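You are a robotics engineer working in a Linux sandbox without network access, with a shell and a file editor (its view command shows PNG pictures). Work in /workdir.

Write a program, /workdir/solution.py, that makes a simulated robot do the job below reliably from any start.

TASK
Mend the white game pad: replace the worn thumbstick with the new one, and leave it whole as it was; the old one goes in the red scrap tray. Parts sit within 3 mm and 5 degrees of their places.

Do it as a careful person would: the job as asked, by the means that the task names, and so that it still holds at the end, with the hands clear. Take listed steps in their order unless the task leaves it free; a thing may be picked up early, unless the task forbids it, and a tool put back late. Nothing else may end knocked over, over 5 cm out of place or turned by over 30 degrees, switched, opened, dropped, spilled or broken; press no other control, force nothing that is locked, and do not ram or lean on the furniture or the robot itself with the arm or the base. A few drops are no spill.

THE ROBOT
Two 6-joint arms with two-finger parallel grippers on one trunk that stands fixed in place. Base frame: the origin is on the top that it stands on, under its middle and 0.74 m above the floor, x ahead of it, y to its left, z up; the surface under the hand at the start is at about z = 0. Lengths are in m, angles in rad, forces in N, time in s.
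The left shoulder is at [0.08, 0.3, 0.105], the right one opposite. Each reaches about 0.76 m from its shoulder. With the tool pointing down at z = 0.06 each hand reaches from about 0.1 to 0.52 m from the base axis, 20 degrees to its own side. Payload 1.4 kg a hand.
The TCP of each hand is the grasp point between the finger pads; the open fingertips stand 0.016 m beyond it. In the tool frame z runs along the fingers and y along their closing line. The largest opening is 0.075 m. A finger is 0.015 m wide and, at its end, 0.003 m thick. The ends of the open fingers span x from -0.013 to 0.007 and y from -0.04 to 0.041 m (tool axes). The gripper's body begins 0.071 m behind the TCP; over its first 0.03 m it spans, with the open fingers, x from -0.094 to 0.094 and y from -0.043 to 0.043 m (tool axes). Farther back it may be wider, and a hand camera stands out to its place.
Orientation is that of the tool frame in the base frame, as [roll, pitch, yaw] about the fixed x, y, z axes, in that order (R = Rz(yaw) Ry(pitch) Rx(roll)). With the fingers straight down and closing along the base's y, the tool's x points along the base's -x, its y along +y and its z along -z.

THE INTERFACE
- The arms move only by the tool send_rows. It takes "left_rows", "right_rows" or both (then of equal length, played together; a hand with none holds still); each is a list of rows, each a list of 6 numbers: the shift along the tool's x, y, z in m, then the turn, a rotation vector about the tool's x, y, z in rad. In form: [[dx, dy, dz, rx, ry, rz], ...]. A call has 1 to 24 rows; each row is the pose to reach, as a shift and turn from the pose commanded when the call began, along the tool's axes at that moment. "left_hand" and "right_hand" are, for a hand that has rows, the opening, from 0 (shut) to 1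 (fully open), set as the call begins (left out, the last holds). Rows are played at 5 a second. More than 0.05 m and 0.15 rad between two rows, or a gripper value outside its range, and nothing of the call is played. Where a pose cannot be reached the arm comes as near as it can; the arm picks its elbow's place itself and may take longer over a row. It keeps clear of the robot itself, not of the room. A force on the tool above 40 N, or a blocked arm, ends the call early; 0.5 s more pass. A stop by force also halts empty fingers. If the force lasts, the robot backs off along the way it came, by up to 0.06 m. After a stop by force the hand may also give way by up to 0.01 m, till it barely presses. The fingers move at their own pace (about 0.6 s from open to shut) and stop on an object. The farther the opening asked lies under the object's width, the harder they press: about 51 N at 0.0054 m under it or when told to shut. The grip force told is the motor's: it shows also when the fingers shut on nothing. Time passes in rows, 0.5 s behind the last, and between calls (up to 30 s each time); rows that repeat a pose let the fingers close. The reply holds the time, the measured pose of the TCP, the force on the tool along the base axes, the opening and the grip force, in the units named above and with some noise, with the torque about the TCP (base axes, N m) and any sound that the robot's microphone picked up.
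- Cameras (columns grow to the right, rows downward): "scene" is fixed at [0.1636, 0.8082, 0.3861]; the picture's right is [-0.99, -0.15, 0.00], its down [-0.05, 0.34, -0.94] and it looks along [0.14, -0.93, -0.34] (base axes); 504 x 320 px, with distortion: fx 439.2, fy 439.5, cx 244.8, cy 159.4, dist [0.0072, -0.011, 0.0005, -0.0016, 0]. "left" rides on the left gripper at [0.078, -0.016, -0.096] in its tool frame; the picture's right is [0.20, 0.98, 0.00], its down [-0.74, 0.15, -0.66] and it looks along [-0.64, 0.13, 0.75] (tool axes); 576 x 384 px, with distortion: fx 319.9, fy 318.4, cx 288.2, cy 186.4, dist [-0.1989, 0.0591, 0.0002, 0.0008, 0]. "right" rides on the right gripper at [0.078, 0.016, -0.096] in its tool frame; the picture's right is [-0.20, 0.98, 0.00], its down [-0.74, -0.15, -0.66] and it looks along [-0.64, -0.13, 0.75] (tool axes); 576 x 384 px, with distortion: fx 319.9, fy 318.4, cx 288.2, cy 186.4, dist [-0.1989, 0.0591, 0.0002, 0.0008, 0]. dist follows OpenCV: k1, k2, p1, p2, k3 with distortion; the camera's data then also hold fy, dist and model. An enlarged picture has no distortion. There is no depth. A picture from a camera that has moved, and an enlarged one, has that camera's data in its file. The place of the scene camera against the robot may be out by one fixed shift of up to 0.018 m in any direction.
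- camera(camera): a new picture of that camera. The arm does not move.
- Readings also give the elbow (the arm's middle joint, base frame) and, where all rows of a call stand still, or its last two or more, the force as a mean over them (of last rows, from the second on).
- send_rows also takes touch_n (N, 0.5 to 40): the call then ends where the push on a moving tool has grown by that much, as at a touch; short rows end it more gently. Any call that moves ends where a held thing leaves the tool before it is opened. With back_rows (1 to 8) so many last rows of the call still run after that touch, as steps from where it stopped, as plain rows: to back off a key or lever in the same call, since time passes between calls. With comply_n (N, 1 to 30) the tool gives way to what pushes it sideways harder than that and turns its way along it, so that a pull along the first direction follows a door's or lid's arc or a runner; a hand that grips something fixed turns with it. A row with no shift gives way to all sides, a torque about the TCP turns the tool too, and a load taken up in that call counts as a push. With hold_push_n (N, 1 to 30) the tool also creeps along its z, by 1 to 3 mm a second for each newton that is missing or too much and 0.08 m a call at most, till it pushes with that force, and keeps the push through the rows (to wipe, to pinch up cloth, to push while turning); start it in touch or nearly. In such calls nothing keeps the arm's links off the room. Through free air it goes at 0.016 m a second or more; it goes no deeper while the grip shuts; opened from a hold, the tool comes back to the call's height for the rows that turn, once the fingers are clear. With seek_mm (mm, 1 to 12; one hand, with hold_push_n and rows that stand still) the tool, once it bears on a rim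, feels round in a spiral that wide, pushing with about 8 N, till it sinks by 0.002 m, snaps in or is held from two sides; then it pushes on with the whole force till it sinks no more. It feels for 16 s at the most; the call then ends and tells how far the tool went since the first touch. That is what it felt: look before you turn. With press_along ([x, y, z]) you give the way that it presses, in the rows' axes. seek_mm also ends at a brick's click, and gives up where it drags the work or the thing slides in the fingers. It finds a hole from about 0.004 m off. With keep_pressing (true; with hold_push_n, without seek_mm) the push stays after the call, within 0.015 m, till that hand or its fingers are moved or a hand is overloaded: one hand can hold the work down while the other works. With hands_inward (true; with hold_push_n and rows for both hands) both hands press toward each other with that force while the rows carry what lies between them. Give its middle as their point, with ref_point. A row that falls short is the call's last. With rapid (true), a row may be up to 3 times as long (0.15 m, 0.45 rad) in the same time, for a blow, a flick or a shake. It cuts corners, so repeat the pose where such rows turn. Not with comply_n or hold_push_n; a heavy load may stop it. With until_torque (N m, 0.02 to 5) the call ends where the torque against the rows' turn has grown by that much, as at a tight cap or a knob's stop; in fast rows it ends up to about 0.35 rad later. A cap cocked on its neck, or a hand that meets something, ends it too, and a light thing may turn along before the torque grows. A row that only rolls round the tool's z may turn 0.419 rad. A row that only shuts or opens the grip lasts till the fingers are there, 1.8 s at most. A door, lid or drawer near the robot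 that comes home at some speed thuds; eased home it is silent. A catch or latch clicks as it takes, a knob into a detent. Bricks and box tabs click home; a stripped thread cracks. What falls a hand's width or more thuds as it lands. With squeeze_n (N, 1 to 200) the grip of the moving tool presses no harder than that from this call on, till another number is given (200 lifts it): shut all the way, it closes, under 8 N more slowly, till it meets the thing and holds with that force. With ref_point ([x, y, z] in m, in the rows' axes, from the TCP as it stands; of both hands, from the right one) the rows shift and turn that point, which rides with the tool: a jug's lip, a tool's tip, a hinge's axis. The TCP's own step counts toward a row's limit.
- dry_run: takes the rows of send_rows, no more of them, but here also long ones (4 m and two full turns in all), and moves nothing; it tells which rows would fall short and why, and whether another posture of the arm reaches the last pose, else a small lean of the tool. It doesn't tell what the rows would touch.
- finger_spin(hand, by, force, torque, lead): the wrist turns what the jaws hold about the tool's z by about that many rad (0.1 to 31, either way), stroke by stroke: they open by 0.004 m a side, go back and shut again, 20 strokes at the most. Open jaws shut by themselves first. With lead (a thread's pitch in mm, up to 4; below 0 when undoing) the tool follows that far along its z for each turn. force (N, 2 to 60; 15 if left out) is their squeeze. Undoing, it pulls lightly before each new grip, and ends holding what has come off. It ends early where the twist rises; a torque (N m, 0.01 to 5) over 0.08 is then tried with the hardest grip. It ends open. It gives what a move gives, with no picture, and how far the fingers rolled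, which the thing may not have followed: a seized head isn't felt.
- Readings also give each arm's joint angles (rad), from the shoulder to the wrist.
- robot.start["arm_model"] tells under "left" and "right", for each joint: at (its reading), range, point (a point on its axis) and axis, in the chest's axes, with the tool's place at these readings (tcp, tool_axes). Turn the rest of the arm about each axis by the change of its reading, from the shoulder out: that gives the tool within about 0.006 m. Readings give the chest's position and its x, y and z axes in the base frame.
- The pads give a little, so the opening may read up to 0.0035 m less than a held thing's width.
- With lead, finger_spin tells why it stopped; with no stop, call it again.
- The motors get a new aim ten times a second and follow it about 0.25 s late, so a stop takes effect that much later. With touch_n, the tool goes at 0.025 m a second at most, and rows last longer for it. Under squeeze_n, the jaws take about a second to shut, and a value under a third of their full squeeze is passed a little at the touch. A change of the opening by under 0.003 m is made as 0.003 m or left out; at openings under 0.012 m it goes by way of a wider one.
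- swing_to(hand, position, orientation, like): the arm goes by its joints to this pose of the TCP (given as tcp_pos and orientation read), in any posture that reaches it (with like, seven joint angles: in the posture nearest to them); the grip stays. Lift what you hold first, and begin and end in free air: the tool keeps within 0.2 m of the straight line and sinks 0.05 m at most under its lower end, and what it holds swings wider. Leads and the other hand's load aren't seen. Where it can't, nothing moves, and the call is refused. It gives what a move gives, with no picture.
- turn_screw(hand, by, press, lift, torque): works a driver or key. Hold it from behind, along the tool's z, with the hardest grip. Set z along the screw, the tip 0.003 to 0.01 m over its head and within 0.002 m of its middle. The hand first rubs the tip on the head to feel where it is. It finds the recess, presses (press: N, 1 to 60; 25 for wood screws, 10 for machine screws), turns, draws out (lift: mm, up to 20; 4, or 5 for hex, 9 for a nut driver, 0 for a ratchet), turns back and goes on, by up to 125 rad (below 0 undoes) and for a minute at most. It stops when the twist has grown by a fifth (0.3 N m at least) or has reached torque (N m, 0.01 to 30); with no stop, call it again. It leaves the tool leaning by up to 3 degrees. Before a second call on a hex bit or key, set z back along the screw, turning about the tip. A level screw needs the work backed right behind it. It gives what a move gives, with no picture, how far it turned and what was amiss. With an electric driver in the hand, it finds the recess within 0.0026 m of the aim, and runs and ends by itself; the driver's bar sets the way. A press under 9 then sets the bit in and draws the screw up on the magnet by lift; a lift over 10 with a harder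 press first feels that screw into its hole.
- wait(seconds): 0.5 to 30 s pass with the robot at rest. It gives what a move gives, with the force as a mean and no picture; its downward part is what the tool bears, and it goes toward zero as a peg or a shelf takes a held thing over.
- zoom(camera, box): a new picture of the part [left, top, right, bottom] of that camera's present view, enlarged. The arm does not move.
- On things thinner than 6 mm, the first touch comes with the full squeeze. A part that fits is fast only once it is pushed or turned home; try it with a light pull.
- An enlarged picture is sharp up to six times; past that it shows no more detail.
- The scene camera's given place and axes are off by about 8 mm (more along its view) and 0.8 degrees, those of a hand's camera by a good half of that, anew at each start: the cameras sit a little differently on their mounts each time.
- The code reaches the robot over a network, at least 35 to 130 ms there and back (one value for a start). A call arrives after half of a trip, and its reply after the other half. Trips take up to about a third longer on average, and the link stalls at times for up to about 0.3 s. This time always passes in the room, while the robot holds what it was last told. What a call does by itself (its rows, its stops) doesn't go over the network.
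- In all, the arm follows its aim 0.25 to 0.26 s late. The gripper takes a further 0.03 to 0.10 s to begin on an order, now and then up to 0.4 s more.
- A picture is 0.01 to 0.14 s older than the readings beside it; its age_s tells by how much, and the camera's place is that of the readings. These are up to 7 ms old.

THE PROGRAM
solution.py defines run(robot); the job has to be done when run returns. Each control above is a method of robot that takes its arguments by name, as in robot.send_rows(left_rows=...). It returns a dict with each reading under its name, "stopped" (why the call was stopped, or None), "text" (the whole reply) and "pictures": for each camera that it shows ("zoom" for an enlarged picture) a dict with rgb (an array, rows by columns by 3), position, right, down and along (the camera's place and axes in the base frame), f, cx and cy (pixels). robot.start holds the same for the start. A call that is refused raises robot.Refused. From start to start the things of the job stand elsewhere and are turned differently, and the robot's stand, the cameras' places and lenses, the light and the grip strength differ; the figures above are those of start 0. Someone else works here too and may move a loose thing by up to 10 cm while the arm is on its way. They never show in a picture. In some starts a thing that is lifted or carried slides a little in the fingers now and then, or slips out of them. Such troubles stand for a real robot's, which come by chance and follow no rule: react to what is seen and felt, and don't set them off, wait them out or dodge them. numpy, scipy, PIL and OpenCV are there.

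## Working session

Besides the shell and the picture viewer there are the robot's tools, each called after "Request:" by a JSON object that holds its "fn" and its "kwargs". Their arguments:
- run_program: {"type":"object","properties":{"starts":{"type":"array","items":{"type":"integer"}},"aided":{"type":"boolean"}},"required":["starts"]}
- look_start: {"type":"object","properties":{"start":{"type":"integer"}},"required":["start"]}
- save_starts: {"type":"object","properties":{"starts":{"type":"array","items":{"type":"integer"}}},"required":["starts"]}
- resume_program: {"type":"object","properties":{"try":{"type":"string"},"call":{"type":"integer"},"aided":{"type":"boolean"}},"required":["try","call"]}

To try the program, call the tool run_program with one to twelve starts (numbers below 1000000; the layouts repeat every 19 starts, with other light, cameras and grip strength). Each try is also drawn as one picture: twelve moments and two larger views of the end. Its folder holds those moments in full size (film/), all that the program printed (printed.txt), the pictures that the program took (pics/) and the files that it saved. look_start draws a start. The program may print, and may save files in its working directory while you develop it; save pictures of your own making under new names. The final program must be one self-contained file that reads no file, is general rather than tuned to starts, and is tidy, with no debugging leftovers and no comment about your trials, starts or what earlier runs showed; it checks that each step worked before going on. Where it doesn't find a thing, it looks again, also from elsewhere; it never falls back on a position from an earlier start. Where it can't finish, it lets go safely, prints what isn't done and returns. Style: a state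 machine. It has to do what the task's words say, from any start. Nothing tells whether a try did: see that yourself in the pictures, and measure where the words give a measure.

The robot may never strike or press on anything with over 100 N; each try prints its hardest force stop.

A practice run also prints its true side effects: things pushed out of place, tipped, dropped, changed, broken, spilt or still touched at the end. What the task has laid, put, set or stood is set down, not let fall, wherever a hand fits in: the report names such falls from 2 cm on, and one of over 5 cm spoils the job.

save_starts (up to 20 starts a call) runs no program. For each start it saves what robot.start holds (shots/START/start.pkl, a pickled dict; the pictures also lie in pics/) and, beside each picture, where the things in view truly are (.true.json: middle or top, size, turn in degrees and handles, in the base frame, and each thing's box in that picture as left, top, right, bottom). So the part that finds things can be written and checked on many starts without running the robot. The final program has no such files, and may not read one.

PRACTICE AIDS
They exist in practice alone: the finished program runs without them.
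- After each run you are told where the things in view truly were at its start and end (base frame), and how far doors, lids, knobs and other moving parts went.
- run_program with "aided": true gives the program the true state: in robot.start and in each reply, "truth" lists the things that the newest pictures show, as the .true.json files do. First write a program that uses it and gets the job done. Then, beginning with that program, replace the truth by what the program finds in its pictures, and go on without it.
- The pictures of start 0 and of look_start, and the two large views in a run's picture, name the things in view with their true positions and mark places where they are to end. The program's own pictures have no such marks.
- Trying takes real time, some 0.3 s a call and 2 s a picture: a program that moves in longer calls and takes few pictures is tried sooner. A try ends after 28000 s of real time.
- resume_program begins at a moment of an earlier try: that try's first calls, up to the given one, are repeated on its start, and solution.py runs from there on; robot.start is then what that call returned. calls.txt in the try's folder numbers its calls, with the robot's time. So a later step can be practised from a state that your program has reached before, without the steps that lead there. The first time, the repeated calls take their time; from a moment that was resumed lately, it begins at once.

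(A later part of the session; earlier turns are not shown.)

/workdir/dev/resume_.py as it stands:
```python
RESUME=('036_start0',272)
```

```bash
cd /workdir && cat src/f_bench.py
```

```text
# --------------------------------------------------------------------------
# The bench: what stands where, how to find it, and how to get there.
# --------------------------------------------------------------------------
WORK = flat(320, 70, 0, -35 * DEG)  # both hands reach the pad here
SPARE_ROOM = (215, -65), (445, 330)  # parts may be laid aside between these corners
CLEARANCE = 12.0
GOOD_MATCH, SURE_MATCH = 0.45, 0.52
# Where the left hand rests and where it looks from (x, y, yaw); the right one's are mirrored.
REST = (330, 330, 0.0)
LOOKOUTS = [(250, 110, 0.0), (250, 215, 0.0), (330, 140, 0.0), (260, 150, -1.4), (250, 10, 0.0),
            (260, 210, 1.3), (350, 300, 0.0), (370, 240, -1.4), (230, 320, 0.0), (330, 300, 1.4)]


class Bench:
    """The two arms, and the program's belief about the things before them."""

    def __init__(self, robot):
        self.left, self.right = Arm(robot, "left"), Arm(robot, "right")
        self.places = {}  # poses of the things that stand on the mat
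        self.fitted = [CROSS, DISC, PLATE, CAP, BRACKET, WORN, SOUND]  # what is on the pad
        self.seats = {part: part.seat for part in self.fitted}
        self.set_worn_side(0)
        self.holder = self.carried = self.in_hand = None  # arm, part, and its pose in the tool's frame
        self.pressing = None  # the point of the pad that the right hand holds down

    def set_worn_side(self, side):
        self.seats[WORN] = self.seats[NEW] = flat(*STICK_PLACES[side], 14)
        self.seats[SOUND] = flat(*STICK_PLACES[1 - side], 14)

    def place_of(self, part):
        return self.places[PAD] @ self.seats[part] if part in self.fitted else self.places[part]

    def over_pad(self, point, margin=0.0):
        """Whether a point lies over the part of the pad that the face plate covers."""
        return PAD in self.places and PLATE.gaps(self.places[PAD], [point])[0] <= margin

    def shape_of(self, part, without=None):
        if part is not PAD:
            return part.shape
        return sum((p.shape.placed(self.seats[p]) for p in self.fitted if p is not without), PAD.shape)

    def in_the_way(self, part):
        """All else that may hide a part from a camera."""
        shape = Shape()
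        for other, frame in self.places.items():
            if other is not part and not (other is PAD and part in self.fitted):
                shape += self.shape_of(other).placed(frame, hiding_only=True)
        if part in self.fitted:
            shape += self.shape_of(PAD, without=part).placed(self.places[PAD], hiding_only=True)
        if self.carried not in (None, part):
            shape += self.shape_of(self.carried).placed(self.holder.tool @ self.in_hand, hiding_only=True)
        return shape

    # ---- seeing ----

    def match(self, view, part, guess, covariance, reach, turn):
        """The best fit of a part near a guess."""
        shape, others = self.shape_of(part), self.in_the_way(part)
        fit = refine(view, shape, guess, guess, covariance, others)
        if fit.score < 0.6:
            eye, depths = view.camera[:3, 3], (0.93, 1, 1.07) if reach > 10 else (1,)
            steps = 20 * np.arange(-int(reach / 20 + 0.3), int(reach / 20 + 0.3) + 1)
            points = [guess[:3, 3] + (x, y, 0) for x in steps for y in steps if np.hypot(x, y) < reach + 6]
            yaws = np.linspace(-turn, turn, 2 * int(turn / 0.1 + 0.5) + 1) if turn > 0.05 else (0,)
            frames = [pose(eye + depth * (point - eye), rot(yaw * UP) @ guess[:3, :3])
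                      for point in points for depth in depths for yaw in yaws]
            starts = search(view, shape, frames, min(reach, 15), others, shrink=4 if reach > 10 else 3)
            fit = best([fit] + [refine(view, shape, s, guess, covariance, others) for s in starts])
        return fit

    def sight(self, arm, part, guess, reach=6.0, turn=0.04, sure=False):
        """Looks for a thing on the mat near a guess; its pose, or None."""
        view = arm.picture(apply(guess, part.corners(0.7 * reach)))
        covariance = arm.expect(guess, reach / 2, turn)
        fit = self.match(view, part, guess, covariance, reach, turn)
        if fit.score < GOOD_MATCH or (sure and fit.score * min(fit.share / 0.7, 1) < SURE_MATCH):
            return None
        return levelled(arm.learn(fit, guess, covariance), guess[2, 3])

    def follow(self, arm, part, reach=6.0, turn=0.04):
        """Renews the place of a thing that should not have gone far."""
        for wider in (1, 3):
            frame = self.sight(arm, part, self.places[part], reach * wider, turn * wider)
            if frame is not None:
                self.places[part] = frame
                return frame
        raise Trouble(f"the {part.name} is not where it was")

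    def scan(self, arm, part):
        """Looks for a thing anywhere in the hand's present view; its pose, or None."""
        view, size = arm.picture(), np.linalg.norm(part.high - part.low)
        tiles = np.array([(x, y, 0.0) for x in range(170, 520, 45) for y in range(-340, 450, 45)])
        local = apply(inv(view.camera), tiles)
        tiles = tiles[view.spans(local, -10) & (np.linalg.norm(local, axis=1) < 400)]
        yaws = np.arange(0, 2 * PI / part.folds, 0.175 if size > 60 else 0.27)
        frames = [flat(*tile, yaw) for tile in tiles for yaw in yaws]
        tried = []
        for frame in search(view, self.shape_of(part), frames, 26, self.in_the_way(part),
                            shrink=4 if size > 100 else 2, keep=40):
            guess = flat(*view.on_level(view.pixels(frame[:3, 3]), 0), yaw_of(frame))
            taken = any(thing.gaps(place, [guess[:3, 3]])[0] == 0 for thing, place in self.places.items()
                        if thing is not PAD) or self.over_pad(guess[:3, 3])
            if len(tried) < 4 and not taken and all(distance(guess, t)[0] > 12 for t in tried):
                tried.append(guess)
                found = self.sight(arm, part, guess, 14, 0.2 if size > 60 else PI / part.folds, sure=True)
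                if found is not None:
                    return found
        return None

    def hunt(self, part, near):
        """Looks for a thing from one lookout after the other, beginning near a point."""
        lookouts = [(arm, self.mirrored(arm, place, 130)) for place in LOOKOUTS for arm in (self.left, self.right)]
        lookouts.sort(key=lambda item: np.linalg.norm(apply(item[1], (-40, 0, 146))[:2] - near))
        self.places.pop(part, None)
        for arm, lookout in lookouts:
            if self.holder not in (None, arm):
                continue
            self.make_way_for(arm)
            self.travel(arm, lookout, opening=None if self.holder else 75)
            if not arm.calibrated and not self.holder:
                arm.calibrate()
            frame = self.scan(arm, part)
            if frame is not None:
                self.places[part] = frame
                return
        raise Trouble(f"the {part.name} is nowhere to be seen")

    def check_grip(self):
        """Renews the pose of the carried part in the hand."""
        arm, part = self.holder, self.carried
        guess = arm.tool @ self.in_hand
        axes = np.kron(np.eye(2), self.in_hand[:3, :3])
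        covariance = axes.T @ spread(2, 1, 2, 0.02, 0.05, 0.02) @ axes
        fit = self.match(arm.picture(apply(guess, part.corners(4))), part, guess, covariance, 7, 0)
        if fit.score < GOOD_MATCH:
            raise Trouble(f"the {part.name} is not in the fingers as it should be")
        self.in_hand = inv(arm.tool) @ fit.frame

    def off_seat(self, arm, part):
        """A fitted part's pose in the frame of its seat, or None if it is not seen there."""
        seat = self.place_of(part)
        view = arm.picture(apply(seat, part.corners(6)))
        fit = self.match(view, part, seat, spread(0.7, 0.7, 3, 0.05, 0.05, 0.08), 6, 0)
        return inv(seat) @ fit.frame if fit.score > GOOD_MATCH else None

    # ---- getting about ----

    def mirrored(self, arm, place, height):
        side = 1 if arm is self.left else -1
        return pointing_down((place[0], side * place[1], height), side * place[2])

    def travel(self, arm, target, opening=None):
        """Takes a hand, and what it carries, over whatever stands between, to above the target."""
        if not arm.aim_known:
            arm.go(shifted(arm.tool, 8 * UP))
            arm.resync()
        start, hang = arm.tool, FINGER_LENGTH
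        extent = np.c_[circle(25, count=8)[0], np.zeros(8)]
        if arm is self.holder:
            extent = np.vstack([extent, apply(self.in_hand, self.carried.footprint())])
            hang = max(hang, start[2, 3] - apply(start @ self.in_hand, self.carried.corners())[:, 2].min())
        # The hand turns the way that its wrist allows, which need not be the short one.
        swing = (arm.nearly(target) - arm.links) @ arm.chain.motion(arm.links)[1][5]
        unturned = pose(target[:3, 3], rot(-swing * UP) @ target[:3, :3])
        shift, turn = distance(start, unturned)
        poses = []
        for share in np.linspace(0, 1, int(max(shift / 25, (turn + abs(swing)) / 0.11)) + 2):
            tool = between(start, unturned, share)
            poses.append(pose(tool[:3, 3], rot(share * swing * UP) @ tool[:3, :3]))
        tops = [max([thing.high[2] for thing, frame in self.places.items()
                     if thing.gaps(frame, apply(tool, extent)).min() < 15], default=0) for tool in poses]
        for i, tool in enumerate(poses):
            height = max(tops[max(i - 1, 0):i + 2]) + CLEARANCE + hang
            tool[2, 3] = height if arm is self.holder and 0 < i < len(poses) - 1 else max(height, tool[2, 3])
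        arm.go(*poses, step=40, opening=opening)

    def rest(self, arm):
        if arm is self.right:
            self.let_pad_go()
        target = self.mirrored(arm, REST, 120)
        if distance(arm.tool, target)[0] > 40:
            self.travel(arm, target)

    def make_way_for(self, arm):
        if arm is self.right:
            self.let_pad_go()
            self.rest(self.left)
        elif self.pressing is None:
            self.rest(self.right)

    def is_clear(self, part, frame):
        """Whether a part would stand clear of everything else, and of the work place."""
        others = [(thing, place) for thing, place in self.places.items() if thing is not part]
        if part is not PAD:
            others.append((PAD, WORK))
        return all(thing.gaps(place, apply(frame, part.footprint())).min() > 20 for thing, place in others)

    def free_spots(self, part, near, yaws):
        """Poses in which a part would stand clear, the nearest first."""
        (left, low), (right, high) = SPARE_ROOM
        spots = [tuple(near)] + list(itertools.product(range(left, right, 15), range(low, high, 15)))
        for spot, yaw in itertools.product(sorted(spots, key=lambda s: np.linalg.norm(np.subtract(s, near))), yaws):
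            points = apply(flat(*spot, 0, yaw), part.footprint())
            inside = np.all((points[:, :2] > (left - 5, low - 5)) & (points[:, :2] < (right + 5, high + 5)))
            if inside and self.is_clear(part, flat(*spot, 0, yaw)):
                yield flat(*spot, 0, yaw)

    # ---- holding the pad down ----

    @staticmethod
    def leaning(point, up=0.0, back=0.0):
        """The right tool in the pad's frame, leaning away over the grips, with its tip at a point."""
        lean = (55 if point == ON_PLATE else 46) * DEG
        axes = rot(PI / 2 * UP) @ rot((0, -lean, 0)) @ pointing_down((0, 0, 0))[:3, :3] @ rot(-PI / 2 * UP)
        return pose(np.add(point, (0, -back, up)) - FINGER_LENGTH * axes[:, 2], axes)

    def hold_pad_down(self, point):
        """Presses on a point of the pad with the right hand's shut fingers."""
        if self.pressing == point:
            return
        arm, pad = self.right, self.places[PAD]
        self.let_pad_go()
        if not arm.aim_known:
            arm.resync()
        arm.go(pad @ self.leaning(point, 70, 110), opening=0)
        for up, back, reach in ((45, 35, 25), (14, 5, 8)):
            arm.go(pad @ self.leaning(point, up, back))
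            pad = self.sight(arm, PAD, pad, reach, 0.1)
            if pad is None:
                raise Trouble("the right hand does not see the game pad")
        self.pressing = point
        arm.go(pad @ self.leaning(point, 2))
        arm.dip(4)
        arm.strain(arm.links, -np.linspace(2, 10, 4)[[0, 1, 2, 3, 3]])

    def let_pad_go(self):
        if self.pressing is not None:
            arm, self.pressing = self.right, None
            arm.strain(arm.links, (-6, -3, 0))
            away = self.places[PAD][:3, :3] @ (0, -1, 0)
            arm.go(shifted(arm.tool, 25 * UP + 10 * away), shifted(arm.tool, 65 * UP + 110 * away))
```

```bash
cd /workdir && cat src/g_job.py; cat dev/mk.sh dev/rs.sh dev/harness.py dev/common.py
```

```text
# --------------------------------------------------------------------------
# The job, as a state machine that works through a list of steps.  Each step
# takes one part to one goal; each state does its work, checks it, and names
# the next state.
# --------------------------------------------------------------------------
ASIDE, AT_WORK, IN_TRAY, ON_SEAT, AT_HOME = "aside", "to the work place", "into the tray", "onto its seat", "back"
STEPS = ([(NEW, ASIDE), (PAD, AT_WORK)]
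         + [(part, ASIDE) for part in (CROSS, DISC, PLATE, CAP, BRACKET)] + [(WORN, IN_TRAY)]
         + [(part, ON_SEAT) for part in (NEW, BRACKET, CAP, PLATE, CROSS, DISC)] + [(PAD, AT_HOME)])
SQUEEZE = 45
GAP = 3.5  # a part is lined up this far short of what it has to slip over
TRAY_FLOOR = 4.0
MOST_TROUBLES = 3


class Mender(Bench):
    def __init__(self, robot):
        super().__init__(robot)
        self.steps = list(STEPS)
        self.home = None  # where the pad stood
        self.arm = self.grasp = self.target = None  # how the present step is done
        self.last_leg = False  # whether the target is the step's goal
        self.last_seen = None  # where a part was when it went missing
        self.troubles = 0

    @property
    def part(self):
        return self.steps[0][0]

    @property
    def goal(self):
        return self.steps[0][1]

    def run(self, state="survey"):
        while state:
            try:
                state = getattr(self, "state_" + state)()
            except Trouble as trouble:
                print(f"Trouble in state '{state}': {trouble}")
                self.troubles += 1
                state = None if state == "give_up" else "give_up" if self.troubles > MOST_TROUBLES else "recover"

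    # ---- choosing what to do ----

    def state_survey(self):
        for arm in (self.left, self.right):
            arm.resync()
            arm.calibrate()
        self.hunt(PAD, (350, 130))
        self.hunt(TRAY, (330, -190))
        self.hunt(NEW, (270, -90))
        return "plan"

    def goal_poses(self):
        """The poses that would meet the present step's goal, the best first."""
        part, goal = self.steps[0]
        if goal == ASIDE:
            return list(itertools.islice(self.free_spots(part, part.spot, [yaw_of(WORK)]), 12))
        if goal == IN_TRAY:
            return [flat(*self.places[TRAY][:2, 3], TRAY_FLOOR)]
        if goal == ON_SEAT:
            return [self.places[PAD] @ self.seats[part]]
        if goal == AT_WORK:
            return [WORK]
        return [self.home @ flat(0, 0, 0, yaw) for yaw in (0, 0.1, -0.1, 0.2, -0.2)]

    def ways(self, start, ends, arms):
        """Each (arm, grasp, start, end) with which one hand can take the part to one of the ends.

        Of a part that looks the same when turned, the start is given turned to suit the hand.
        """
        part = self.part
        count = 1 if part in self.fitted else max(part.folds, 2)
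        turns = [flat(0, 0, 0, 2 * PI * k / count) for k in range(count)]
        holds = [(part.grasp, start @ turn) if part.folds > 1 else (turn @ part.grasp, start) for turn in turns]
        for arm in arms:
            near = [(grasp, frame) for grasp, frame in holds if arm.reaches(frame @ grasp)]
            if part.folds > 1:
                near.sort(key=lambda hold: max(abs(arm.joints_for(hold[1] @ hold[0])[5]), 1.3))
            for (grasp, frame), end in itertools.product(near, ends):
                if arm.reaches(end @ grasp):
                    yield arm, grasp, frame, end

    def state_plan(self):
        if not self.steps:
            return "finish"
        part, goal = self.steps[0]
        if goal == ASIDE and part not in self.fitted and self.is_clear(part, self.places[part]):
            return "next"
        start, ends, both = self.place_of(part), self.goal_poses(), (self.left, self.right)
        last_arms = both[:1] if goal == ON_SEAT else both
        way = next(self.ways(start, ends, last_arms), None)
        self.last_leg = way is not None
        if way is None:
            # It takes two legs: by way of a spot where the part changes hands, or is gripped anew.
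            yaws = yaw_of(WORK) + np.array([0, -0.6, -1.2, 0.6, 1.2, 1.8, -1.8][:1 if part.folds > 1 else None])
            spots = itertools.islice(self.free_spots(part, part.spot or WORK[:2, 3], yaws), 80)
            way = next((first for spot in spots for first in self.ways(start, [spot], both)
                        if next(self.ways(first[3], ends, last_arms), None)), None)
        if way is None:
            raise Trouble(f"no hand can take the {part.name} {goal}")
        self.arm, self.grasp, start, self.target = way
        if part not in self.fitted:
            self.places[part] = start
        return "find"

    # ---- taking a part ----

    def state_find(self):
        part, arm = self.part, self.arm
        thing = PAD if part in self.fitted else part
        if self.pressing != self.steady_point():
            self.let_pad_go()
        self.make_way_for(arm)
        before = self.places[thing]
        self.travel(arm, self.place_of(part) @ self.grasp, opening=part.opening)
        found = self.sight(arm, thing, before, 40, 0.12)
        if found is None:
            self.hunt(thing, before[:2, 3])
            return "plan"
        self.places[thing] = found
        if thing is PAD and self.home is None:
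            self.tell_sticks_apart()
        return "steady" if self.steady_point() else "grasp"

    def steady_point(self):
        """Where the pad is to be held down for this step, if at all; after trouble, farther from the left hand."""
        if self.part in self.fitted and self.part.steady:
            return ON_GRIP if self.troubles else self.part.steady

    def tell_sticks_apart(self):
        """The sound stick has a teal ring on a black cap; the worn one is pale."""
        pad = self.places[PAD]
        rings = [apply(pad, np.c_[circle(5.5, *place)[0], np.full(40, 55.3)]) for place in STICK_PLACES]
        view = self.arm.picture(np.vstack(rings) + 10 * UP * (np.arange(80) % 2 - 0.5)[:, None], most=2)
        teal = [np.median(view.sample(view.pixels(ring)[None])[0] @ CONTRASTS[TEAL]) for ring in rings]
        self.set_worn_side(int(np.argmin(teal)))

    def state_steady(self):
        self.hold_pad_down(self.steady_point())
        return "grasp"

    def state_grasp(self):
        part, arm = self.part, self.arm
        thing = PAD if part in self.fitted else part
        for attempt in range(7):
            target = self.place_of(part) @ self.grasp
            above = arm.tool[2, 3] - target[2, 3]
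            lead_in = arm.route(shifted(target, above * UP), shifted(target, 14 * UP), step=15) if above > 16 else None
            arm.land(arm.nearly(target), lead_in=lead_in)
            self.follow(arm, thing)
            miss = twist(inv(self.place_of(part) @ self.grasp) @ arm.tool)
            if np.all(np.abs(miss) < np.array([1.3, 1.3, 1.0, 0.03, 0.03, 0.03]) * (1 + 0.15 * attempt)):
                break
        else:
            raise Trouble(f"the fingers do not get into place around the {part.name}")
        if part is PAD and self.home is None:
            self.home = self.places[PAD]
        self.in_hand = inv(arm.tool) @ self.place_of(part)
        self.in_hand[1, 3] -= (self.in_hand @ self.grasp)[1, 3]
        arm.grip(0, SQUEEZE)
        if abs(arm.width - part.width) > 2.5:
            raise Trouble(f"the fingers have not shut on the {part.name}")
        self.holder, self.carried = arm, part
        if part not in self.fitted:
            del self.places[part]
            return "carry"
        self.fitted.remove(part)
        return "pull" if part.steady else "lift"

    def measure(self):
        """Looks at the carried part and at the pad; the part's pose in the frame of its seat."""
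        self.check_grip()
        self.follow(self.arm, PAD)
        return inv(self.places[PAD] @ self.seats[self.part]) @ self.arm.tool @ self.in_hand

    def over_seat(self, height, nudge=(0, 0)):
        """The tool's pose with the carried part that high over its seat."""
        return self.places[PAD] @ self.seats[self.part] @ pose((*nudge, height)) @ inv(self.in_hand)

    def state_pull(self):
        arm = self.arm
        links, start = arm.links, arm.tool[2, 3]
        arm.sounds = ""
        for force in (6, 9, 12, 15):
            arm.strain(links, (force - 3, force - 1.5, force, force))
            if "pop" in arm.sounds or arm.tool[2, 3] > start + 5:
                if self.measure()[2, 3] > 2.5 or "pop" in arm.sounds:
                    return "lift"
                break
        raise Trouble(f"the {self.part.name} does not come off")

    def state_lift(self):
        part, arm = self.part, self.arm
        self.measure()
        if part is BRACKET:
            # Its holes are barely wider than the caps of the loose sticks.
            arm.go(self.over_seat(13), step=4)
            self.line_up(19, -GAP - 2, run_up=0.5)
            arm.dip(-13)
        arm.go(self.over_seat(part.entries[0] + 10), step=6)
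        if self.measure()[2, 3] < part.entries[0]:
            raise Trouble(f"the {part.name} has not come clear of the pad")
        return "carry"

    # ---- putting it down ----

    def state_carry(self):
        part, arm = self.part, self.arm
        self.travel(arm, self.target @ inv(self.in_hand))
        if self.last_leg and self.goal in (IN_TRAY, ON_SEAT):
            thing, before = TRAY if self.goal == IN_TRAY else PAD, self.goal_poses()[0]
            found = self.sight(arm, thing, self.places[thing], 40, 0.12)
            if found is None:
                self.hunt(thing, self.places[thing][:2, 3])
            else:
                self.places[thing] = found
            self.target = self.goal_poses()[0] @ inv(before) @ self.target
            if found is None:
                return "carry"
        self.check_grip()
        return "fit" if self.last_leg and self.goal == ON_SEAT else "set_down"

    def state_set_down(self):
        part, arm = self.part, self.arm
        target = self.target @ inv(self.in_hand)
        arm.go(pose((*target[:2, 3], arm.tool[2, 3]), target[:3, :3]), shifted(target, 6 * UP), step=12)
        arm.touch_down()
        place = levelled(arm.tool @ self.in_hand, self.target[2, 3])
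        self.let_go()
        self.places[part] = place
        self.follow(arm, part, 8)
        return "next" if self.last_leg else "plan"

    def let_go(self):
        """Opens the fingers and raises them clear of the part."""
        part, arm = self.carried, self.holder
        arm.grip(part.opening)
        self.holder = self.carried = None
        rise = part.high[2] + FINGER_LENGTH + 10 - part.grasp[2, 3]
        arm.go(shifted(arm.tool, max(rise, 20) * UP), step=10)

    def line_up(self, height, gap, run_up=1.0, nudge=(0, 0)):
        """Brings the part to `gap` over a height, so that a dip takes it through that height dead centre."""
        part, arm = self.part, self.arm
        checked = False
        for attempt in range(24):
            target = self.over_seat(height, nudge)
            above = arm.tool[2, 3] - target[2, 3]
            through = arm.chain.forward(arm.dipped(arm.links, above))
            miss = twist(inv(target @ self.in_hand) @ through @ self.in_hand)
            stray = np.hypot(*miss[:2]) + 0.5 * part.high[0] * abs(miss[5])
            if stray < 0.5 + 0.03 * attempt and np.abs(miss[3:]).max() < 0.03 and abs(above - gap) < 2.5:
                if checked:
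                    return
                self.measure()
                checked = True
            else:
                lead_in = None
                if above > gap + 16:
                    lead_in = arm.route(shifted(target, above * UP), shifted(target, (gap + 14) * UP), step=8)
                arm.land(arm.dipped(arm.nearly(target), -gap), run_up, lead_in)
                checked = False
        raise Trouble(f"the {part.name} does not line up with its seat")

    def state_fit(self):
        part, arm = self.part, self.arm
        arm.sounds = ""
        for entry in part.entries:
            for nudge in ((0, 0), (0, 0), (0.9, 0), (-0.9, 0), (0, 0.9), (0, -0.9)):
                self.line_up(entry, GAP, 1.0 if entry == part.entries[0] else 0.5, nudge)
                arm.dip(GAP + 6)
                if self.measure()[2, 3] < entry - 1.5:
                    break
                arm.dip(-GAP)
            else:
                raise Trouble(f"the {part.name} does not slip into place")
        return "release"

    def state_release(self):
        self.arm.strain(self.arm.links, (-2, -4, -4, 0))
        self.let_go()
        self.fitted.append(self.part)
        return "inspect"

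    def state_inspect(self):
        part, arm = self.part, self.arm
        self.follow(arm, PAD)
        off = self.off_seat(arm, part)
        if off is None or off[2, 3] > 3:
            raise Trouble(f"the {part.name} is not on its seat")
        return "press" if part.steady and not self.snapped() else "next"

    def snapped(self):
        return self.arm.sounds.rfind("snap") > self.arm.sounds.rfind("pop")

    def state_press(self):
        """A push fit goes home under the shut fingertips, which leave it free to sit straight."""
        part, arm = self.part, self.arm
        tip = pointing_down((0, 0, part.high[2] + FINGER_LENGTH), part.push_yaw)
        arm.go(shifted(self.place_of(part) @ tip, 25 * UP), opening=0)
        for _ in range(5):
            arm.land(arm.dipped(arm.nearly(self.place_of(part) @ tip), -3))
            self.follow(arm, PAD)
            if np.abs((inv(self.place_of(part) @ tip) @ arm.tool)[:2, 3]).max() < 1.5:
                break
        arm.dip(6)
        links = arm.links
        for force in range(6, 39, 4):
            arm.strain(links, (2 - force, -force, -force))
            if self.snapped():
                break
        arm.strain(links, np.linspace(-force, 0, 7))
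        arm.go(shifted(arm.tool, 25 * UP), step=10)
        arm.grip(part.opening)
        if not self.snapped():
            raise Trouble(f"the {part.name} does not snap home")
        return "inspect"

    def state_next(self):
        part, goal = self.steps.pop(0)
        print(f"Done: {part.name} {goal}")
        self.troubles = 0
        return "plan"

    # ---- ending ----

    def state_recover(self):
        """Frees the hands, and finds out what has become of the part."""
        self.let_pad_go()
        if not self.steps or self.arm is None:
            return "survey" if self.steps else "finish"
        part, arm = self.part, self.arm
        if self.holder and abs(arm.width - part.width) < 3.5:
            return "unload"
        arm.picture()
        self.left.robot.camera(camera="scene")
        if self.holder:
            self.last_seen = (arm.tool @ self.in_hand)[:3, 3]
        elif part in self.fitted or part in self.places:
            self.last_seen = self.place_of(part)[:3, 3]
        self.holder = self.carried = None
        arm.grip(max(part.opening, arm.width))
        arm.go(shifted(arm.tool, max(95 - arm.tool[2, 3], 5) * UP), step=10)
        return "locate"

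    def state_unload(self):
        """The part is still in the fingers: it is left on its seat, or laid aside to be gripped anew."""
        part, arm = self.part, self.arm
        frame = arm.tool @ self.in_hand
        if part is not PAD and self.over_pad(frame[:3, 3]):
            shift, turn = distance(self.places[PAD] @ self.seats[part], frame)
            if shift < 3 and turn < 0.1:
                self.let_go()
                self.last_seen = frame[:3, 3]
                return "locate"
            arm.go(shifted(arm.tool, max(part.entries[0] + 10 + self.seats[part][2, 3] - frame[2, 3], 0) * UP), step=5)
        spots = self.free_spots(part, part.spot or frame[:2, 3], [yaw_of(frame)])
        self.target = next((spot for spot in spots if arm.reaches(spot @ self.grasp)), levelled(frame))
        self.last_leg = False
        self.travel(arm, self.target @ inv(self.in_hand))
        return "set_down"

    def state_locate(self):
        part, arm = self.part, self.arm
        if part in self.fitted:
            self.fitted.remove(part)
        if part is not PAD and self.over_pad(self.last_seen, 20):
            self.make_way_for(arm)
            self.travel(arm, self.places[PAD] @ self.seats[part] @ part.grasp)
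            self.follow(arm, PAD, 15, 0.1)
            self.fitted.append(part)
            off = self.off_seat(arm, part)
            if off is not None and off[2, 3] < 3:
                return "inspect" if self.goal == ON_SEAT else "plan"
            self.fitted.remove(part)
        self.hunt(part, self.last_seen[:2])
        return "plan"

    def state_finish(self):
        self.rest(self.right)
        self.rest(self.left)
        print("The game pad is mended.")

    def state_give_up(self):
        return None


def run(robot):
    Mender(robot).run()
#!/bin/bash
# usage: dev/mk.sh [exp.py...]   -> solution.py = src + common + harness + exp
cd /workdir; cat src/[a-z]_*.py dev/common.py dev/harness.py "$@" > solution.py; python3 -m py_compile solution.py
#!/bin/bash
# usage: dev/rs.sh RUN call
cd /workdir; echo "RESUME=('$1',$2)" > dev/resume_.py; dev/mk.sh dev/resume_.py
# ---------------- development harness (not part of the final program) ----------------
import os
PARTS={p.name:p for p in (CROSS,DISC,PLATE,CAP,BRACKET,WORN,SOUND,NEW,PAD,TRAY)}
REC=[];LOG=open('log.txt','w')
def log(*a): print(*a,file=LOG,flush=True)
class Counted:
    def __init__(s,r): s.r=r;s.n=0;s.start=r.start;s.Refused=r.Refused;s.last=r.start;s.truth=r.start.get('truth')
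    def __getattr__(s,k):
        f=getattr(s.r,k)
        def g(**kw):
            s.n+=1;r=f(**kw)
            if 'time' in r: s.last=r
            if 'truth' in r: s.truth=r['truth']
            h=[x for x in r['text'].split('\n') if x.startswith('heard') or 'reach' in x]
            if h or r.get('stopped'): log('     call',s.n,k,h,r.get('stopped'))
            return r
        return g
class Pk(pickle.Pickler):
    def persistent_id(s,o):
        if isinstance(o,Part): return ('part',o.name)
        if isinstance(o,Arm): return ('arm',o.side)
class Up(pickle.Unpickler):
    def persistent_load(s,i): return PARTS[i[1]] if i[0]=='part' else getattr(s.m,i[1])
def save(m,state):
    n=m.left.robot.n
    arms={a.side:{k:(v.__dict__ if k=='chain' else v) for k,v in a.__dict__.items() if k!='robot'} for a in (m.left,m.right)}
    with open('ck.pkl','ab') as f: Pk(f).dump((n,state,arms,m.__dict__))
def load(robot,run,call):
    m=Mender.__new__(Mender);m.left=Arm.__new__(Arm);m.right=Arm.__new__(Arm);m.left.side='left';m.right.side='right';got=None
    f=open(f'/workdir/runs/{run}/ck.pkl','rb')
    while got is None:
        u=Up(f);u.m=m;c=u.load()
        if c[0]==call: got=c
    n,state,arms,d=got;m.__dict__.update(d);robot.n=n
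    for a in (m.left,m.right):
        a.__dict__.update(arms[a.side]);a.robot=robot;a.chain=Chain.__new__(Chain);a.chain.__dict__.update(arms[a.side]['chain'])
    return m,state
def wrap_(cls,name,after=None,before=None):
    f=getattr(cls,name)
    def g(s,*a,**k):
        if before: before(s,*a,**k)
        r=f(s,*a,**k)
        if after: after(s,r,*a,**k)
        return r
    setattr(cls,name,g)
T0=time.time()
for _n in [n for n in dir(Mender) if n.startswith('state_')]:
    def _b(s,_n=_n):
        save(s,_n[6:]);log('[%d] %s'%(s.left.robot.n,_n[6:].upper()),(s.part.name,s.goal) if s.steps else '','t=%.0f real=%.0f'%(s.left.robot.last['time'],time.time()-T0))
    wrap_(Mender,_n,before=_b)
def _pic(s,v,*a,**k):
    v.rec=dict(n=s.robot.n,side=s.side,jpg=cv2.imencode('.jpg',v.rgb,[1,97])[1],v={k:([b.points for b in x] if k=='cover' else x) for k,x in v.__dict__.items() if k not in('rgb','image')},tool=s.tool,mount=s.mount,width=s.width,fits=[],truth=s.robot.truth)
    REC.append(v.rec)
wrap_(Arm,'picture',_pic)
def _match(s,fit,view,part,guess,*a):
    view.rec['fits'].append(dict(part=part.name,frame=fit.frame,guess=guess,score=fit.score,fitted=[p.name for p in s.fitted],carried=s.carried and s.carried.name,in_hand=s.in_hand,places={p.name:f for p,f in s.places.items()},seats={p.name:f for p,f in s.seats.items()}))
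    log('   #%d'%view.rec['n'],view.rec['side'][0],part.name.split()[-1],'%.2f'%fit.score,'len %d'%(100*fit.share),'d',tw(inv(guess)@fit.frame).round(1))
wrap_(Bench,'match',_match)
wrap_(Arm,'calibrate',lambda s,f:log('   calib #%d'%s.robot.n,s.side,'%.2f'%f.score,tw(f.frame).round(1)))
def _F(s): return np.array(s.robot.last[s.side+'_contact_force'])
wrap_(Arm,'land',lambda s,r,links,*a,**k:log('   land',tw(inv(s.chain.forward(links))@s.tool).round(1),'sag',(s.sag*1000).round()))
wrap_(Arm,'dip',lambda s,r,d:log('   dip',round(d,1),'z %.1f'%s.tool[2,3],_F(s)),lambda s,d:log('   from z %.1f'%s.tool[2,3]))
wrap_(Arm,'strain',lambda s,r,l,f:log('   strain',s.side,np.round(f[-1],1),tw(inv(s.chain.forward(l))@s.tool).round(1),_F(s)))
wrap_(Arm,'grip',lambda s,r,*a:log('   grip',a,'w %.1f'%s.width))
wrap_(Mender,'measure',lambda s,r:log('   MEASURE',tw(r).round(1)))
wrap_(Bench,'off_seat',lambda s,r,arm,p:log('   OFF',p.name,None if r is None else tw(r).round(1)))
wrap_(Mender,'state_plan',lambda s,r:r=='find' and log('   way',s.arm.side,fl(s.place_of(s.part)).round(),'->',fl(s.target).round(),s.last_leg))
_print=print
def print(*a,**k):
    _print(*a,**k)
    if 'file' not in k: _print('PRINT',*a,file=LOG,flush=True)
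def run(robot):
    robot=Counted(robot)
    try:
        if 'main' in globals(): main(robot)
        elif 'RESUME' in globals():
            m,state=load(robot,*RESUME);m.run(state)
        else: Mender(robot).run()
    finally: pickle.dump(REC,open('rec.pkl','wb'))
import pickle,time
np.set_printoptions(precision=2,suppress=True,linewidth=200)
COL=[(255,0,255),(255,0,0),(0,255,0),(255,128,0),(0,0,255),(255,255,0),(0,255,255),(255,255,255),(0,255,255)]
def draw(view,items,k=1):
    im=cv2.resize(view.rgb,None,fx=k,fy=k,interpolation=cv2.INTER_CUBIC)
    for it in items:
        t=Trace(view,*it)
        for p,l in zip(t.pixels,t.looks): cv2.circle(im,tuple(int(x) for x in np.round(((p+0.5)*k-0.5)*16)),int(8*k) if k>1 else 10,COL[l],-1,cv2.LINE_AA,4)
    return im
def grid(ims,out,cols=3):
    h=max(i.shape[0] for i in ims);w=max(i.shape[1] for i in ims)
    W=np.zeros((h*((len(ims)+cols-1)//cols),w*min(cols,len(ims)),3),np.uint8)
    for i,m in enumerate(ims): W[h*(i//cols):h*(i//cols)+m.shape[0],w*(i%cols):w*(i%cols)+m.shape[1]]=m
    cv2.imwrite(out,W[...,::-1])
def truth(r,name):
    t=r['truth']
    if isinstance(t,dict): t=t['things']
    return [x for x in t if x['name']==name and 'centre' in x]
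def tw(F): return twist(F)*[1,1,1,57.3,57.3,57.3]
def fl(F): return np.r_[F[:3,3],yaw_of(F)/DEG,tilt_of(F)/DEG]
```

```bash
cd /workdir; ls dev runs | head -150; cat dev/lg.py dev/sum.py dev/rec2.py
```

```text
dev:
P1.pkl
P2.pkl
P3.pkl
PF.pkl
Pcur.py
base.py
common.py
e1.py
e2.py
e3.py
e4.py
e5.py
e6.py
ed.py
harness.py
id2.pkl
id3.pkl
layouts.py
lg.py
lib.py
lib2.py
m.png
m2.png
mk.sh
model0.py
model1.py
model2.py
mont.py
plot.py
rec.py
rec2.py
resume_.py
rs.sh
scenes0.png
scenes1.png
src_ctx2
sum.py
t1.py
t10.py
t11.py
t12.py
t13.py
t14.py
t15.py
t16.py
t17.py
t18.py
t19.py
t2.py
t20.py
t21.py
t22.py
t3.py
t4.py
t5.py
t6.py
t7.py
t8.py
t9.py
views8.pkl
x0.py
x1.py
x10.py
x11.py
x2.py
x3.py
x4.py
x5.py
x6.py
x7.py
x8.py
x9.py
y1.py
y2.py
y3.py

runs:
002_start1
003_start8
004_start8
005_start0
006_start6
007_start0
008_start2
009_start0
009_start1
009_start14
009_start16
009_start7
009_start9
010_start2
011_start2
012_start2
013_start2
014_start0
015_start2
016_start2
017_start2
018_start2
019_start2
020_start2
021_start1
022_start2
023_start2
024_start2
025_start2
026_start2
027_start2
028_start2
029_start2
030_start11
030_start2
031_start0
032_start0
033_start0
034_start0
035_start0
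036_start0
037_start0
038_start0
039_start1
039_start10
039_start11
039_start2
039_start3
039_start4
040_start22
040_start24
040_start25
040_start26
040_start27
040_start28
040_start31
040_start32
# usage: lg.py RUN [from [to]] : condensed log;  -v = full
import sys,re,glob
v='-v' in sys.argv;a=[x for x in sys.argv[1:] if x!='-v']
run=sorted(glob.glob(f'/workdir/runs/{a[0]}*/log.txt'))
lo=int(a[1]) if len(a)>1 else 0;hi=int(a[2]) if len(a)>2 else 10**9
for f in run:
    print(f.split('/')[-2]);n=0;out='';cnt={}
    def flush():
        global out,cnt
        if out: print(out,' '.join(f'{k}x{c}' for k,c in cnt.items()))
        out='';cnt={}
    for l in open(f):
        l=re.sub(r'\s+',' ',l.strip()).replace('[ ','[').replace(' ]',']')
        m=re.match(r'\[(\d+)\] (\w+) (?:\(\'(.*?)\', \'(.*?)\'\))?',l) or None
        k=re.match(r'#(\d+)',l)
        if m: n=int(m[1])
        elif k: n=int(k[1])
        if not lo<=n<=hi: continue
        if v: print(re.sub(r" \('.*?'\)| real=\d+",'',l) if m and m[2]!='PLAN' else l);continue
        if m:
            if m[2]=='PLAN': flush();out=f'[{n}] {m[3]} {m[4]}:'
            elif m[2] in('FIT','PRESS','RECOVER','GRASP','CARRY'): out+=f' {m[2][0].lower() if m[2]!="RECOVER" else "RECOVER"}{n}'
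        elif k:
            sc=float(re.search(r' (-?\d\.\d\d) len',l)[1])
            if sc<0.55: out+=f' (#{n} {l.split()[2]} {sc})'
        elif l.startswith('land'): cnt['land']=cnt.get('land',0)+1
        elif l.startswith('PRINT Trouble') or l.startswith('PRINT Not') or l.startswith('OFF') or l.startswith('call') and 'pop' not in l: out+=' <'+l[:140]+'>'
    flush()
# usage: sum.py RUN : one line per try + troubles
import sys,re,glob
for f in sorted(glob.glob(f'/workdir/runs/{sys.argv[1]}*/log.txt')):
    L=open(f).read().split('\n');n=0;step='';out=[];lands=0;low=[]
    for l in L:
        m=re.match(r"\[(\d+)\] (\w+) (?:\('(.*?)', '(.*?)'\))?",l)
        if m: n=int(m[1]);step=(m[3] or '').split(' ')[-1]+'/'+(m[4] or '')[-4:];st=m[2];last=l
        k=re.match(r' +#(\d+) (\w) (\w+) (\S+) len (\d+)',l)
        if k and float(k[4])<0.55: low.append(f'{k[1]}{k[3][:3]}:{k[4][1:]}')
        lands+=l.startswith('   land')
        if l.startswith('PRINT Trouble') or l.startswith('PRINT Not'): out.append(f'  [{n}] {step} {l[23:170]}')
        if 'pop' in l and st!='PULL' or 'thud' in l or ('snap' in l and st!='PRESS' and 'heard' in l): out.append(f'  [{n}] {step} {st} {l.strip()[:70]}')
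    print(f.split('/')[-2],re.sub(r" \(.*\)",'',last),'lands',lands,'low',' '.join(low[:14]),len(low))
    for o in out: print(o)
# usage: rec2.py cols scale run:call[r] ...
exec(open('/workdir/dev/lib2.py').read())
cols=int(sys.argv[1]);k=float(sys.argv[2]);ims=[];C={}
for a in sys.argv[3:]:
    run,a=a.split(':');run=[os.path.basename(p) for p in glob.glob(f'/workdir/runs/{run.replace("_","_start")}')][0]
    if run not in C: C[run]=recs(run)
    R=C[run];n=int(a.rstrip('r'));n=min(R,key=lambda x:abs(x-n));e=R[n];v=view(e);it=[];t=''
    for f in e['fits'][:0 if a[-1]=='r' else None]:
        b=bench(e,f);p=PARTS[f['part']];it.append((b.shape_of(p),f['frame'],b.in_the_way(p)));t+=' %s %.2f'%(p.name.split()[-1],f['score'])
    m=draw(v,it,k).copy();cv2.putText(m,f"{run[9:]}:{n}{t}",(4,16),0,0.55,(255,0,0),2);ims.append(m)
grid(ims,'/workdir/dev/m.png',cols)
```

View /workdir/start0/pics/000_scene.png

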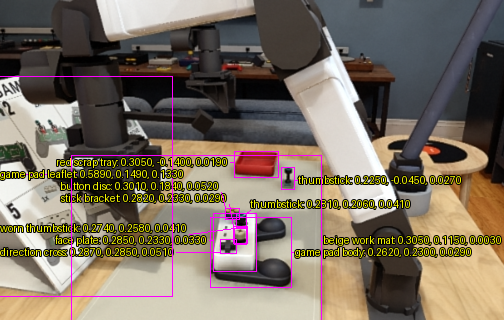

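```bash
cd /workdir && python3 dev/sum.py 040; python3 dev/lg.py 040_start22
```

```text
040_start22 [492] FINISH  t=769 real=952 lands 93 low 62cro:.54 120pad:.49 334cap:.30 407cro:.52 4
  [319] cap/seat 'fit': the lock cap is not in the fingers as it should be
040_start24 [465] FINISH  t=756 real=1019 lands 84 low 108pad:.48 110pad:.52 376cro:.51 3
040_start25 [438] FINISH  t=690 real=960 lands 65 low  0
  [303] cap/seat RELEASE call 305 send_rows ['heard: snap'] None
  [415] disc/seat PRESS call 421 send_rows ['heard: pop'] None
040_start26 [435] FINISH  t=679 real=930 lands 58 low  0
  [282] cap/seat RELEASE call 284 send_rows ['heard: snap'] None
  [398] disc/seat 'press': the left arm was stopped: left hand out of reach, approached as far as the arm can: row 2 (row 2: joint 4 at its end (1 is at the shoulder
  [411] disc/seat PRESS call 418 send_rows ['heard: pop'] None
040_start27 [447] FINISH  t=705 real=915 lands 62 low  0
  [66] disc/side GRASP call 69 send_rows ['heard: pop'] None
040_start28 [122] GIVE_UP t=224 real=353 lands 6 low 63cro:.54 99pad:.40 107pad:.20 108pad:.20 114pad:.21 115pad:.22 121pad:.20 122pad:.21 8
  [95] plate/side 'steady': the right hand does not see the game pad
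  [103] plate/side 'locate': the game pad is not where it was
  [112] plate/side 'locate': the game pad is not where it was
  [119] plate/side 'locate': the game pad is not where it was
040_start31 [223] GIVE_UP t=395 real=526 lands 17 low 18thu:.09 19thu:.14 20thu:.12 3
  [57] cross/side 'pull': the direction cross does not come off
  [127] disc/side 'pull': the button disc does not come off
  [156] disc/side 'pull': the button disc does not come off
  [188] disc/side 'pull': the button disc does not come off
  [218] disc/side 'pull': the button disc does not come off
040_start32 [465] FINISH  t=708 real=963 lands 66 low 103pad:.51 287cap:.52 304cap:.53 419dis:.51 421dis:.51 5
  [404] disc/seat 'grasp': the left arm was stopped: left hand out of reach, approached as far as the arm can: row 4 (row 4: the arm would meet the robot's body; sho
040_start22
[15] new thumbstick aside: 
[15] game pad to the work place: g20 c23 landx1
[31] direction cross aside: g42 c53 (#62 cross 0.54) landx1
[62] button disc aside: g64 c81 landx4
[90] face plate aside: g105 (#120 pad 0.49) c120 landx2
[129] lock cap aside: g132 c144 landx1
[153] stick bracket aside: g160 c185 landx9
[194] worn thumbstick into the tray: g198 c210 landx3
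[221] new thumbstick onto its seat: g225 c238 f242 <OFF new thumbstick [0. -0.2 -0.2 -0.2 -0. -0.3]> landx15
[265] stick bracket onto its seat: g267 c272 f275 <OFF stick bracket [-0.1 0.3 -0.7 -0.5 -0.3 -0.2]> landx16
[310] lock cap onto its seat: g313 c316 f319 (#334 cap 0.3) <PRINT Trouble in state 'fit': the lock cap is not in the fingers as it should be> RECOVER334 <OFF lock cap [0.2 0.4 0.3 -0. 0.2 0.1]> <OFF lock cap [0.6 0.5 1.5 -0.2 0.2 0.]> p341 <call 347 send_rows ['heard: snap'] None> <OFF lock cap [0.3 0.2 -0.6 -0.2 0.4 0.]> landx11
[352] face plate onto its seat: g354 c357 f360 <OFF face plate [-0.3 -0.1 0.3 -0.2 0.4 -0.1]> p388 <call 397 send_rows ['heard: snap'] None> <OFF face plate [0.2 0.1 -0.3 -0.2 -0. -0.]> landx13
[402] direction cross onto its seat: g405 (#407 cross 0.52) c410 f413 <OFF direction cross [0.2 0.2 0.1 -0.5 -0.3 0.5]> p426 <call 434 send_rows ['heard: snap'] None> <OFF direction cross [-0. 0. -1. 0.4 1.4 -0.7]> landx6
[439] button disc onto its seat: g441 c446 f449 <OFF button disc [0.1 -0. -0.1 -0.7 0.3 -0.3]> p464 <call 470 send_rows ['heard: snap'] None> <OFF button disc [0.2 0. -1. -0.8 0.6 -0.3]> landx8
[475] game pad back: g477 c484 landx3
[492] None None: 
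```

```bash
cd /workdir && cat dev/lib2.py dev/ed.py; ls runs/040_start22 runs/040_start22/film; cat runs/040_start22/printed.txt | tail -30
```

```text
import pickle,json,sys,time,glob,os
for f in sorted(glob.glob('/workdir/src/[a-z]_*.py'))+['/workdir/dev/common.py']: exec(open(f).read())
def start(n): return pickle.load(open(f'/workdir/shots/{n}/start.pkl','rb'))
def chain(side,n=0):
    s=start(n);return Chain(s['arm_model'][side],s['chest position'])
def recs(run):
    R=pickle.load(open(f'/workdir/runs/{run}/rec.pkl','rb'))
    for e in R:
        v=View.__new__(View);v.__dict__.update(e['v']);v.image=cv2.GaussianBlur(v.rgb.astype(np.float32),(0,0),0.8);e['v']=v
    return R
def ortho(v,F,z,ext=(-100,100,-95,45),k=4,step=10):
    xs=np.arange(ext[0],ext[1],1/k);ys=np.arange(ext[3],ext[2],-1/k)
    X,Y=np.meshgrid(xs,ys);P=apply(F,np.stack([X,Y,X*0+z],-1))
    im=cv2.remap(v.rgb,v.pixels(P).astype(np.float32),None,cv2.INTER_CUBIC)
    im=(255*(im/255.)**0.6).astype(np.uint8)
    for x in range(int(np.ceil(ext[0]/step))*step,ext[1],step):
        for y in range(int(np.ceil(ext[2]/step))*step,ext[3],step):
            cv2.circle(im,(int((x-ext[0])*k),int((ext[3]-y)*k)),2 if x%50==0 and y%50==0 else 1,(255,0,0),-1)
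    return im
def bundle(P,free,items,reaches=(8,8,5,5,3,3,2,2),psig=1.5,verbose=True):
    """items: list of dict(views, build(P)->Shape, frame, others)"""
    P=dict(P);P00=dict(P)
    for reach in reaches:
        cache={}
        def get(b):
            if b not in cache:
                S=b(P);D=[]
                for k in free:
                    for eps in (1e-3,-1e-3):
                        Q=dict(P);Q[k]+=eps;S2=b(Q)
                        if len(S2.edges)==len(S.edges): break
                    D.append((S2.edges[:,:3]-S.edges[:,:3])/eps if len(S2.edges)==len(S.edges) else 0*S.edges[:,:3])
                cache[b]=(S,np.array(D))
            return cache[b]
        n=len(free);N=n+6*len(items);blocks=[]
        for i,it in enumerate(items):
            for v in it['views']:
                S,D=get(getattr(v,'build',None) or it['build'])
                t=Trace(v,S,it['frame'],it.get('others'))
                if len(t.index)<3: continue
                o,c=t.measure(reach);J=t.jacobian(it['frame'])
                A=np.zeros((len(o),N));A[:,n+6*i:n+6*i+6]=J
                A[:,:n]=np.einsum('knc,nc->nk',D[:,t.index],J[:,:3])
                blocks.append((A,o,c*t.lengths/12))
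        A=np.vstack([b[0] for b in blocks]);o=np.hstack([b[1] for b in blocks]);c=np.hstack([b[2] for b in blocks])
        x=np.zeros(N);pr=np.r_[np.full(n,1/psig**2),np.hstack([1/np.array(it.get('sigma',[10,10,10,.1,.1,.1]))**2 for it in items])]
        for sc in (0.6,0.45,0.3,0.3):
            w=c/(1+((o-A@x)/(sc*reach))**2)**2/(0.3*reach)**2
            H=A.T@(A*w[:,None])+np.diag(pr);x=np.linalg.solve(H,A.T@(o*w))
        for j,k in enumerate(free): P[k]=max(P[k]+x[j],0.1) if k[-1] in 'f' else P[k]+x[j]
        for i,it in enumerate(items): it['frame']=it['frame']@from_twist(x[n+6*i:n+6*i+6])
    sd=np.sqrt(np.diag(np.linalg.inv(H)))
    if verbose: print(' '.join(f'{k}={P[k]:.2f}({sd[j]:.2f})' for j,k in enumerate(free)),'medres',np.median(np.abs(o-A@x)[c>0.1]))
    return P
PARTS={p.name:p for p in (CROSS,DISC,PLATE,CAP,BRACKET,WORN,SOUND,NEW,PAD,TRAY)}
def recs(run):
    R={}
    for e in pickle.load(open(f'/workdir/runs/{run}/rec.pkl','rb')):
        R[e['n']]=e
    return R
def view(e):
    v=View.__new__(View);v.__dict__.update(e['v']);v.rgb=cv2.imdecode(e['jpg'],1);v.cover=[ConvexHull(p) if p.shape[1]==3 else type('H',(),dict(equations=p+(0,0,0,1.0)))() for p in v.cover];v.image=cv2.GaussianBlur(v.rgb.astype(np.float32),(0,0),0.8);return v
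def bench(e,f):
    b=Bench.__new__(Bench);b.fitted=[PARTS[n] for n in f['fitted']];b.places={PARTS[n]:x for n,x in f['places'].items()};b.seats={PARTS[n]:x for n,x in f['seats'].items()}
    b.carried=PARTS.get(f['carried']);b.in_hand=f['in_hand'];b.holder=type('A',(),dict(tool=e['tool']))();return b
def sub(f,a,b,n=1):
    import glob
    f=glob.glob(f'/workdir/src/{f}_*.py')[0] if len(f)==1 else f
    s=open(f).read();assert a in s,(f,a);open(f,'w').write(s.replace(a,b,n))
runs/040_start22:
calls.txt
ck.pkl
film
film.png
log.txt
pics
printed.txt
rec.pkl
solution.py

runs/040_start22/film:
00_0s.png
01_37s.png
02_68s.png
03_111s.png
04_144s.png
05_186s.png
06_241s.png
07_299s.png
08_371s.png
09_519s.png
10_644s.png
11_776s.png
Done: new thumbstick aside
Done: game pad to the work place
Done: direction cross aside
Done: button disc aside
Done: face plate aside
Done: lock cap aside
Done: stick bracket aside
Done: worn thumbstick into the tray
Done: new thumbstick onto its seat
Done: stick bracket onto its seat
Trouble in state 'fit': the lock cap is not in the fingers as it should be
Done: lock cap onto its seat
Done: face plate onto its seat
Done: direction cross onto its seat
Done: button disc onto its seat
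Done: game pad back
The game pad is mended.
```

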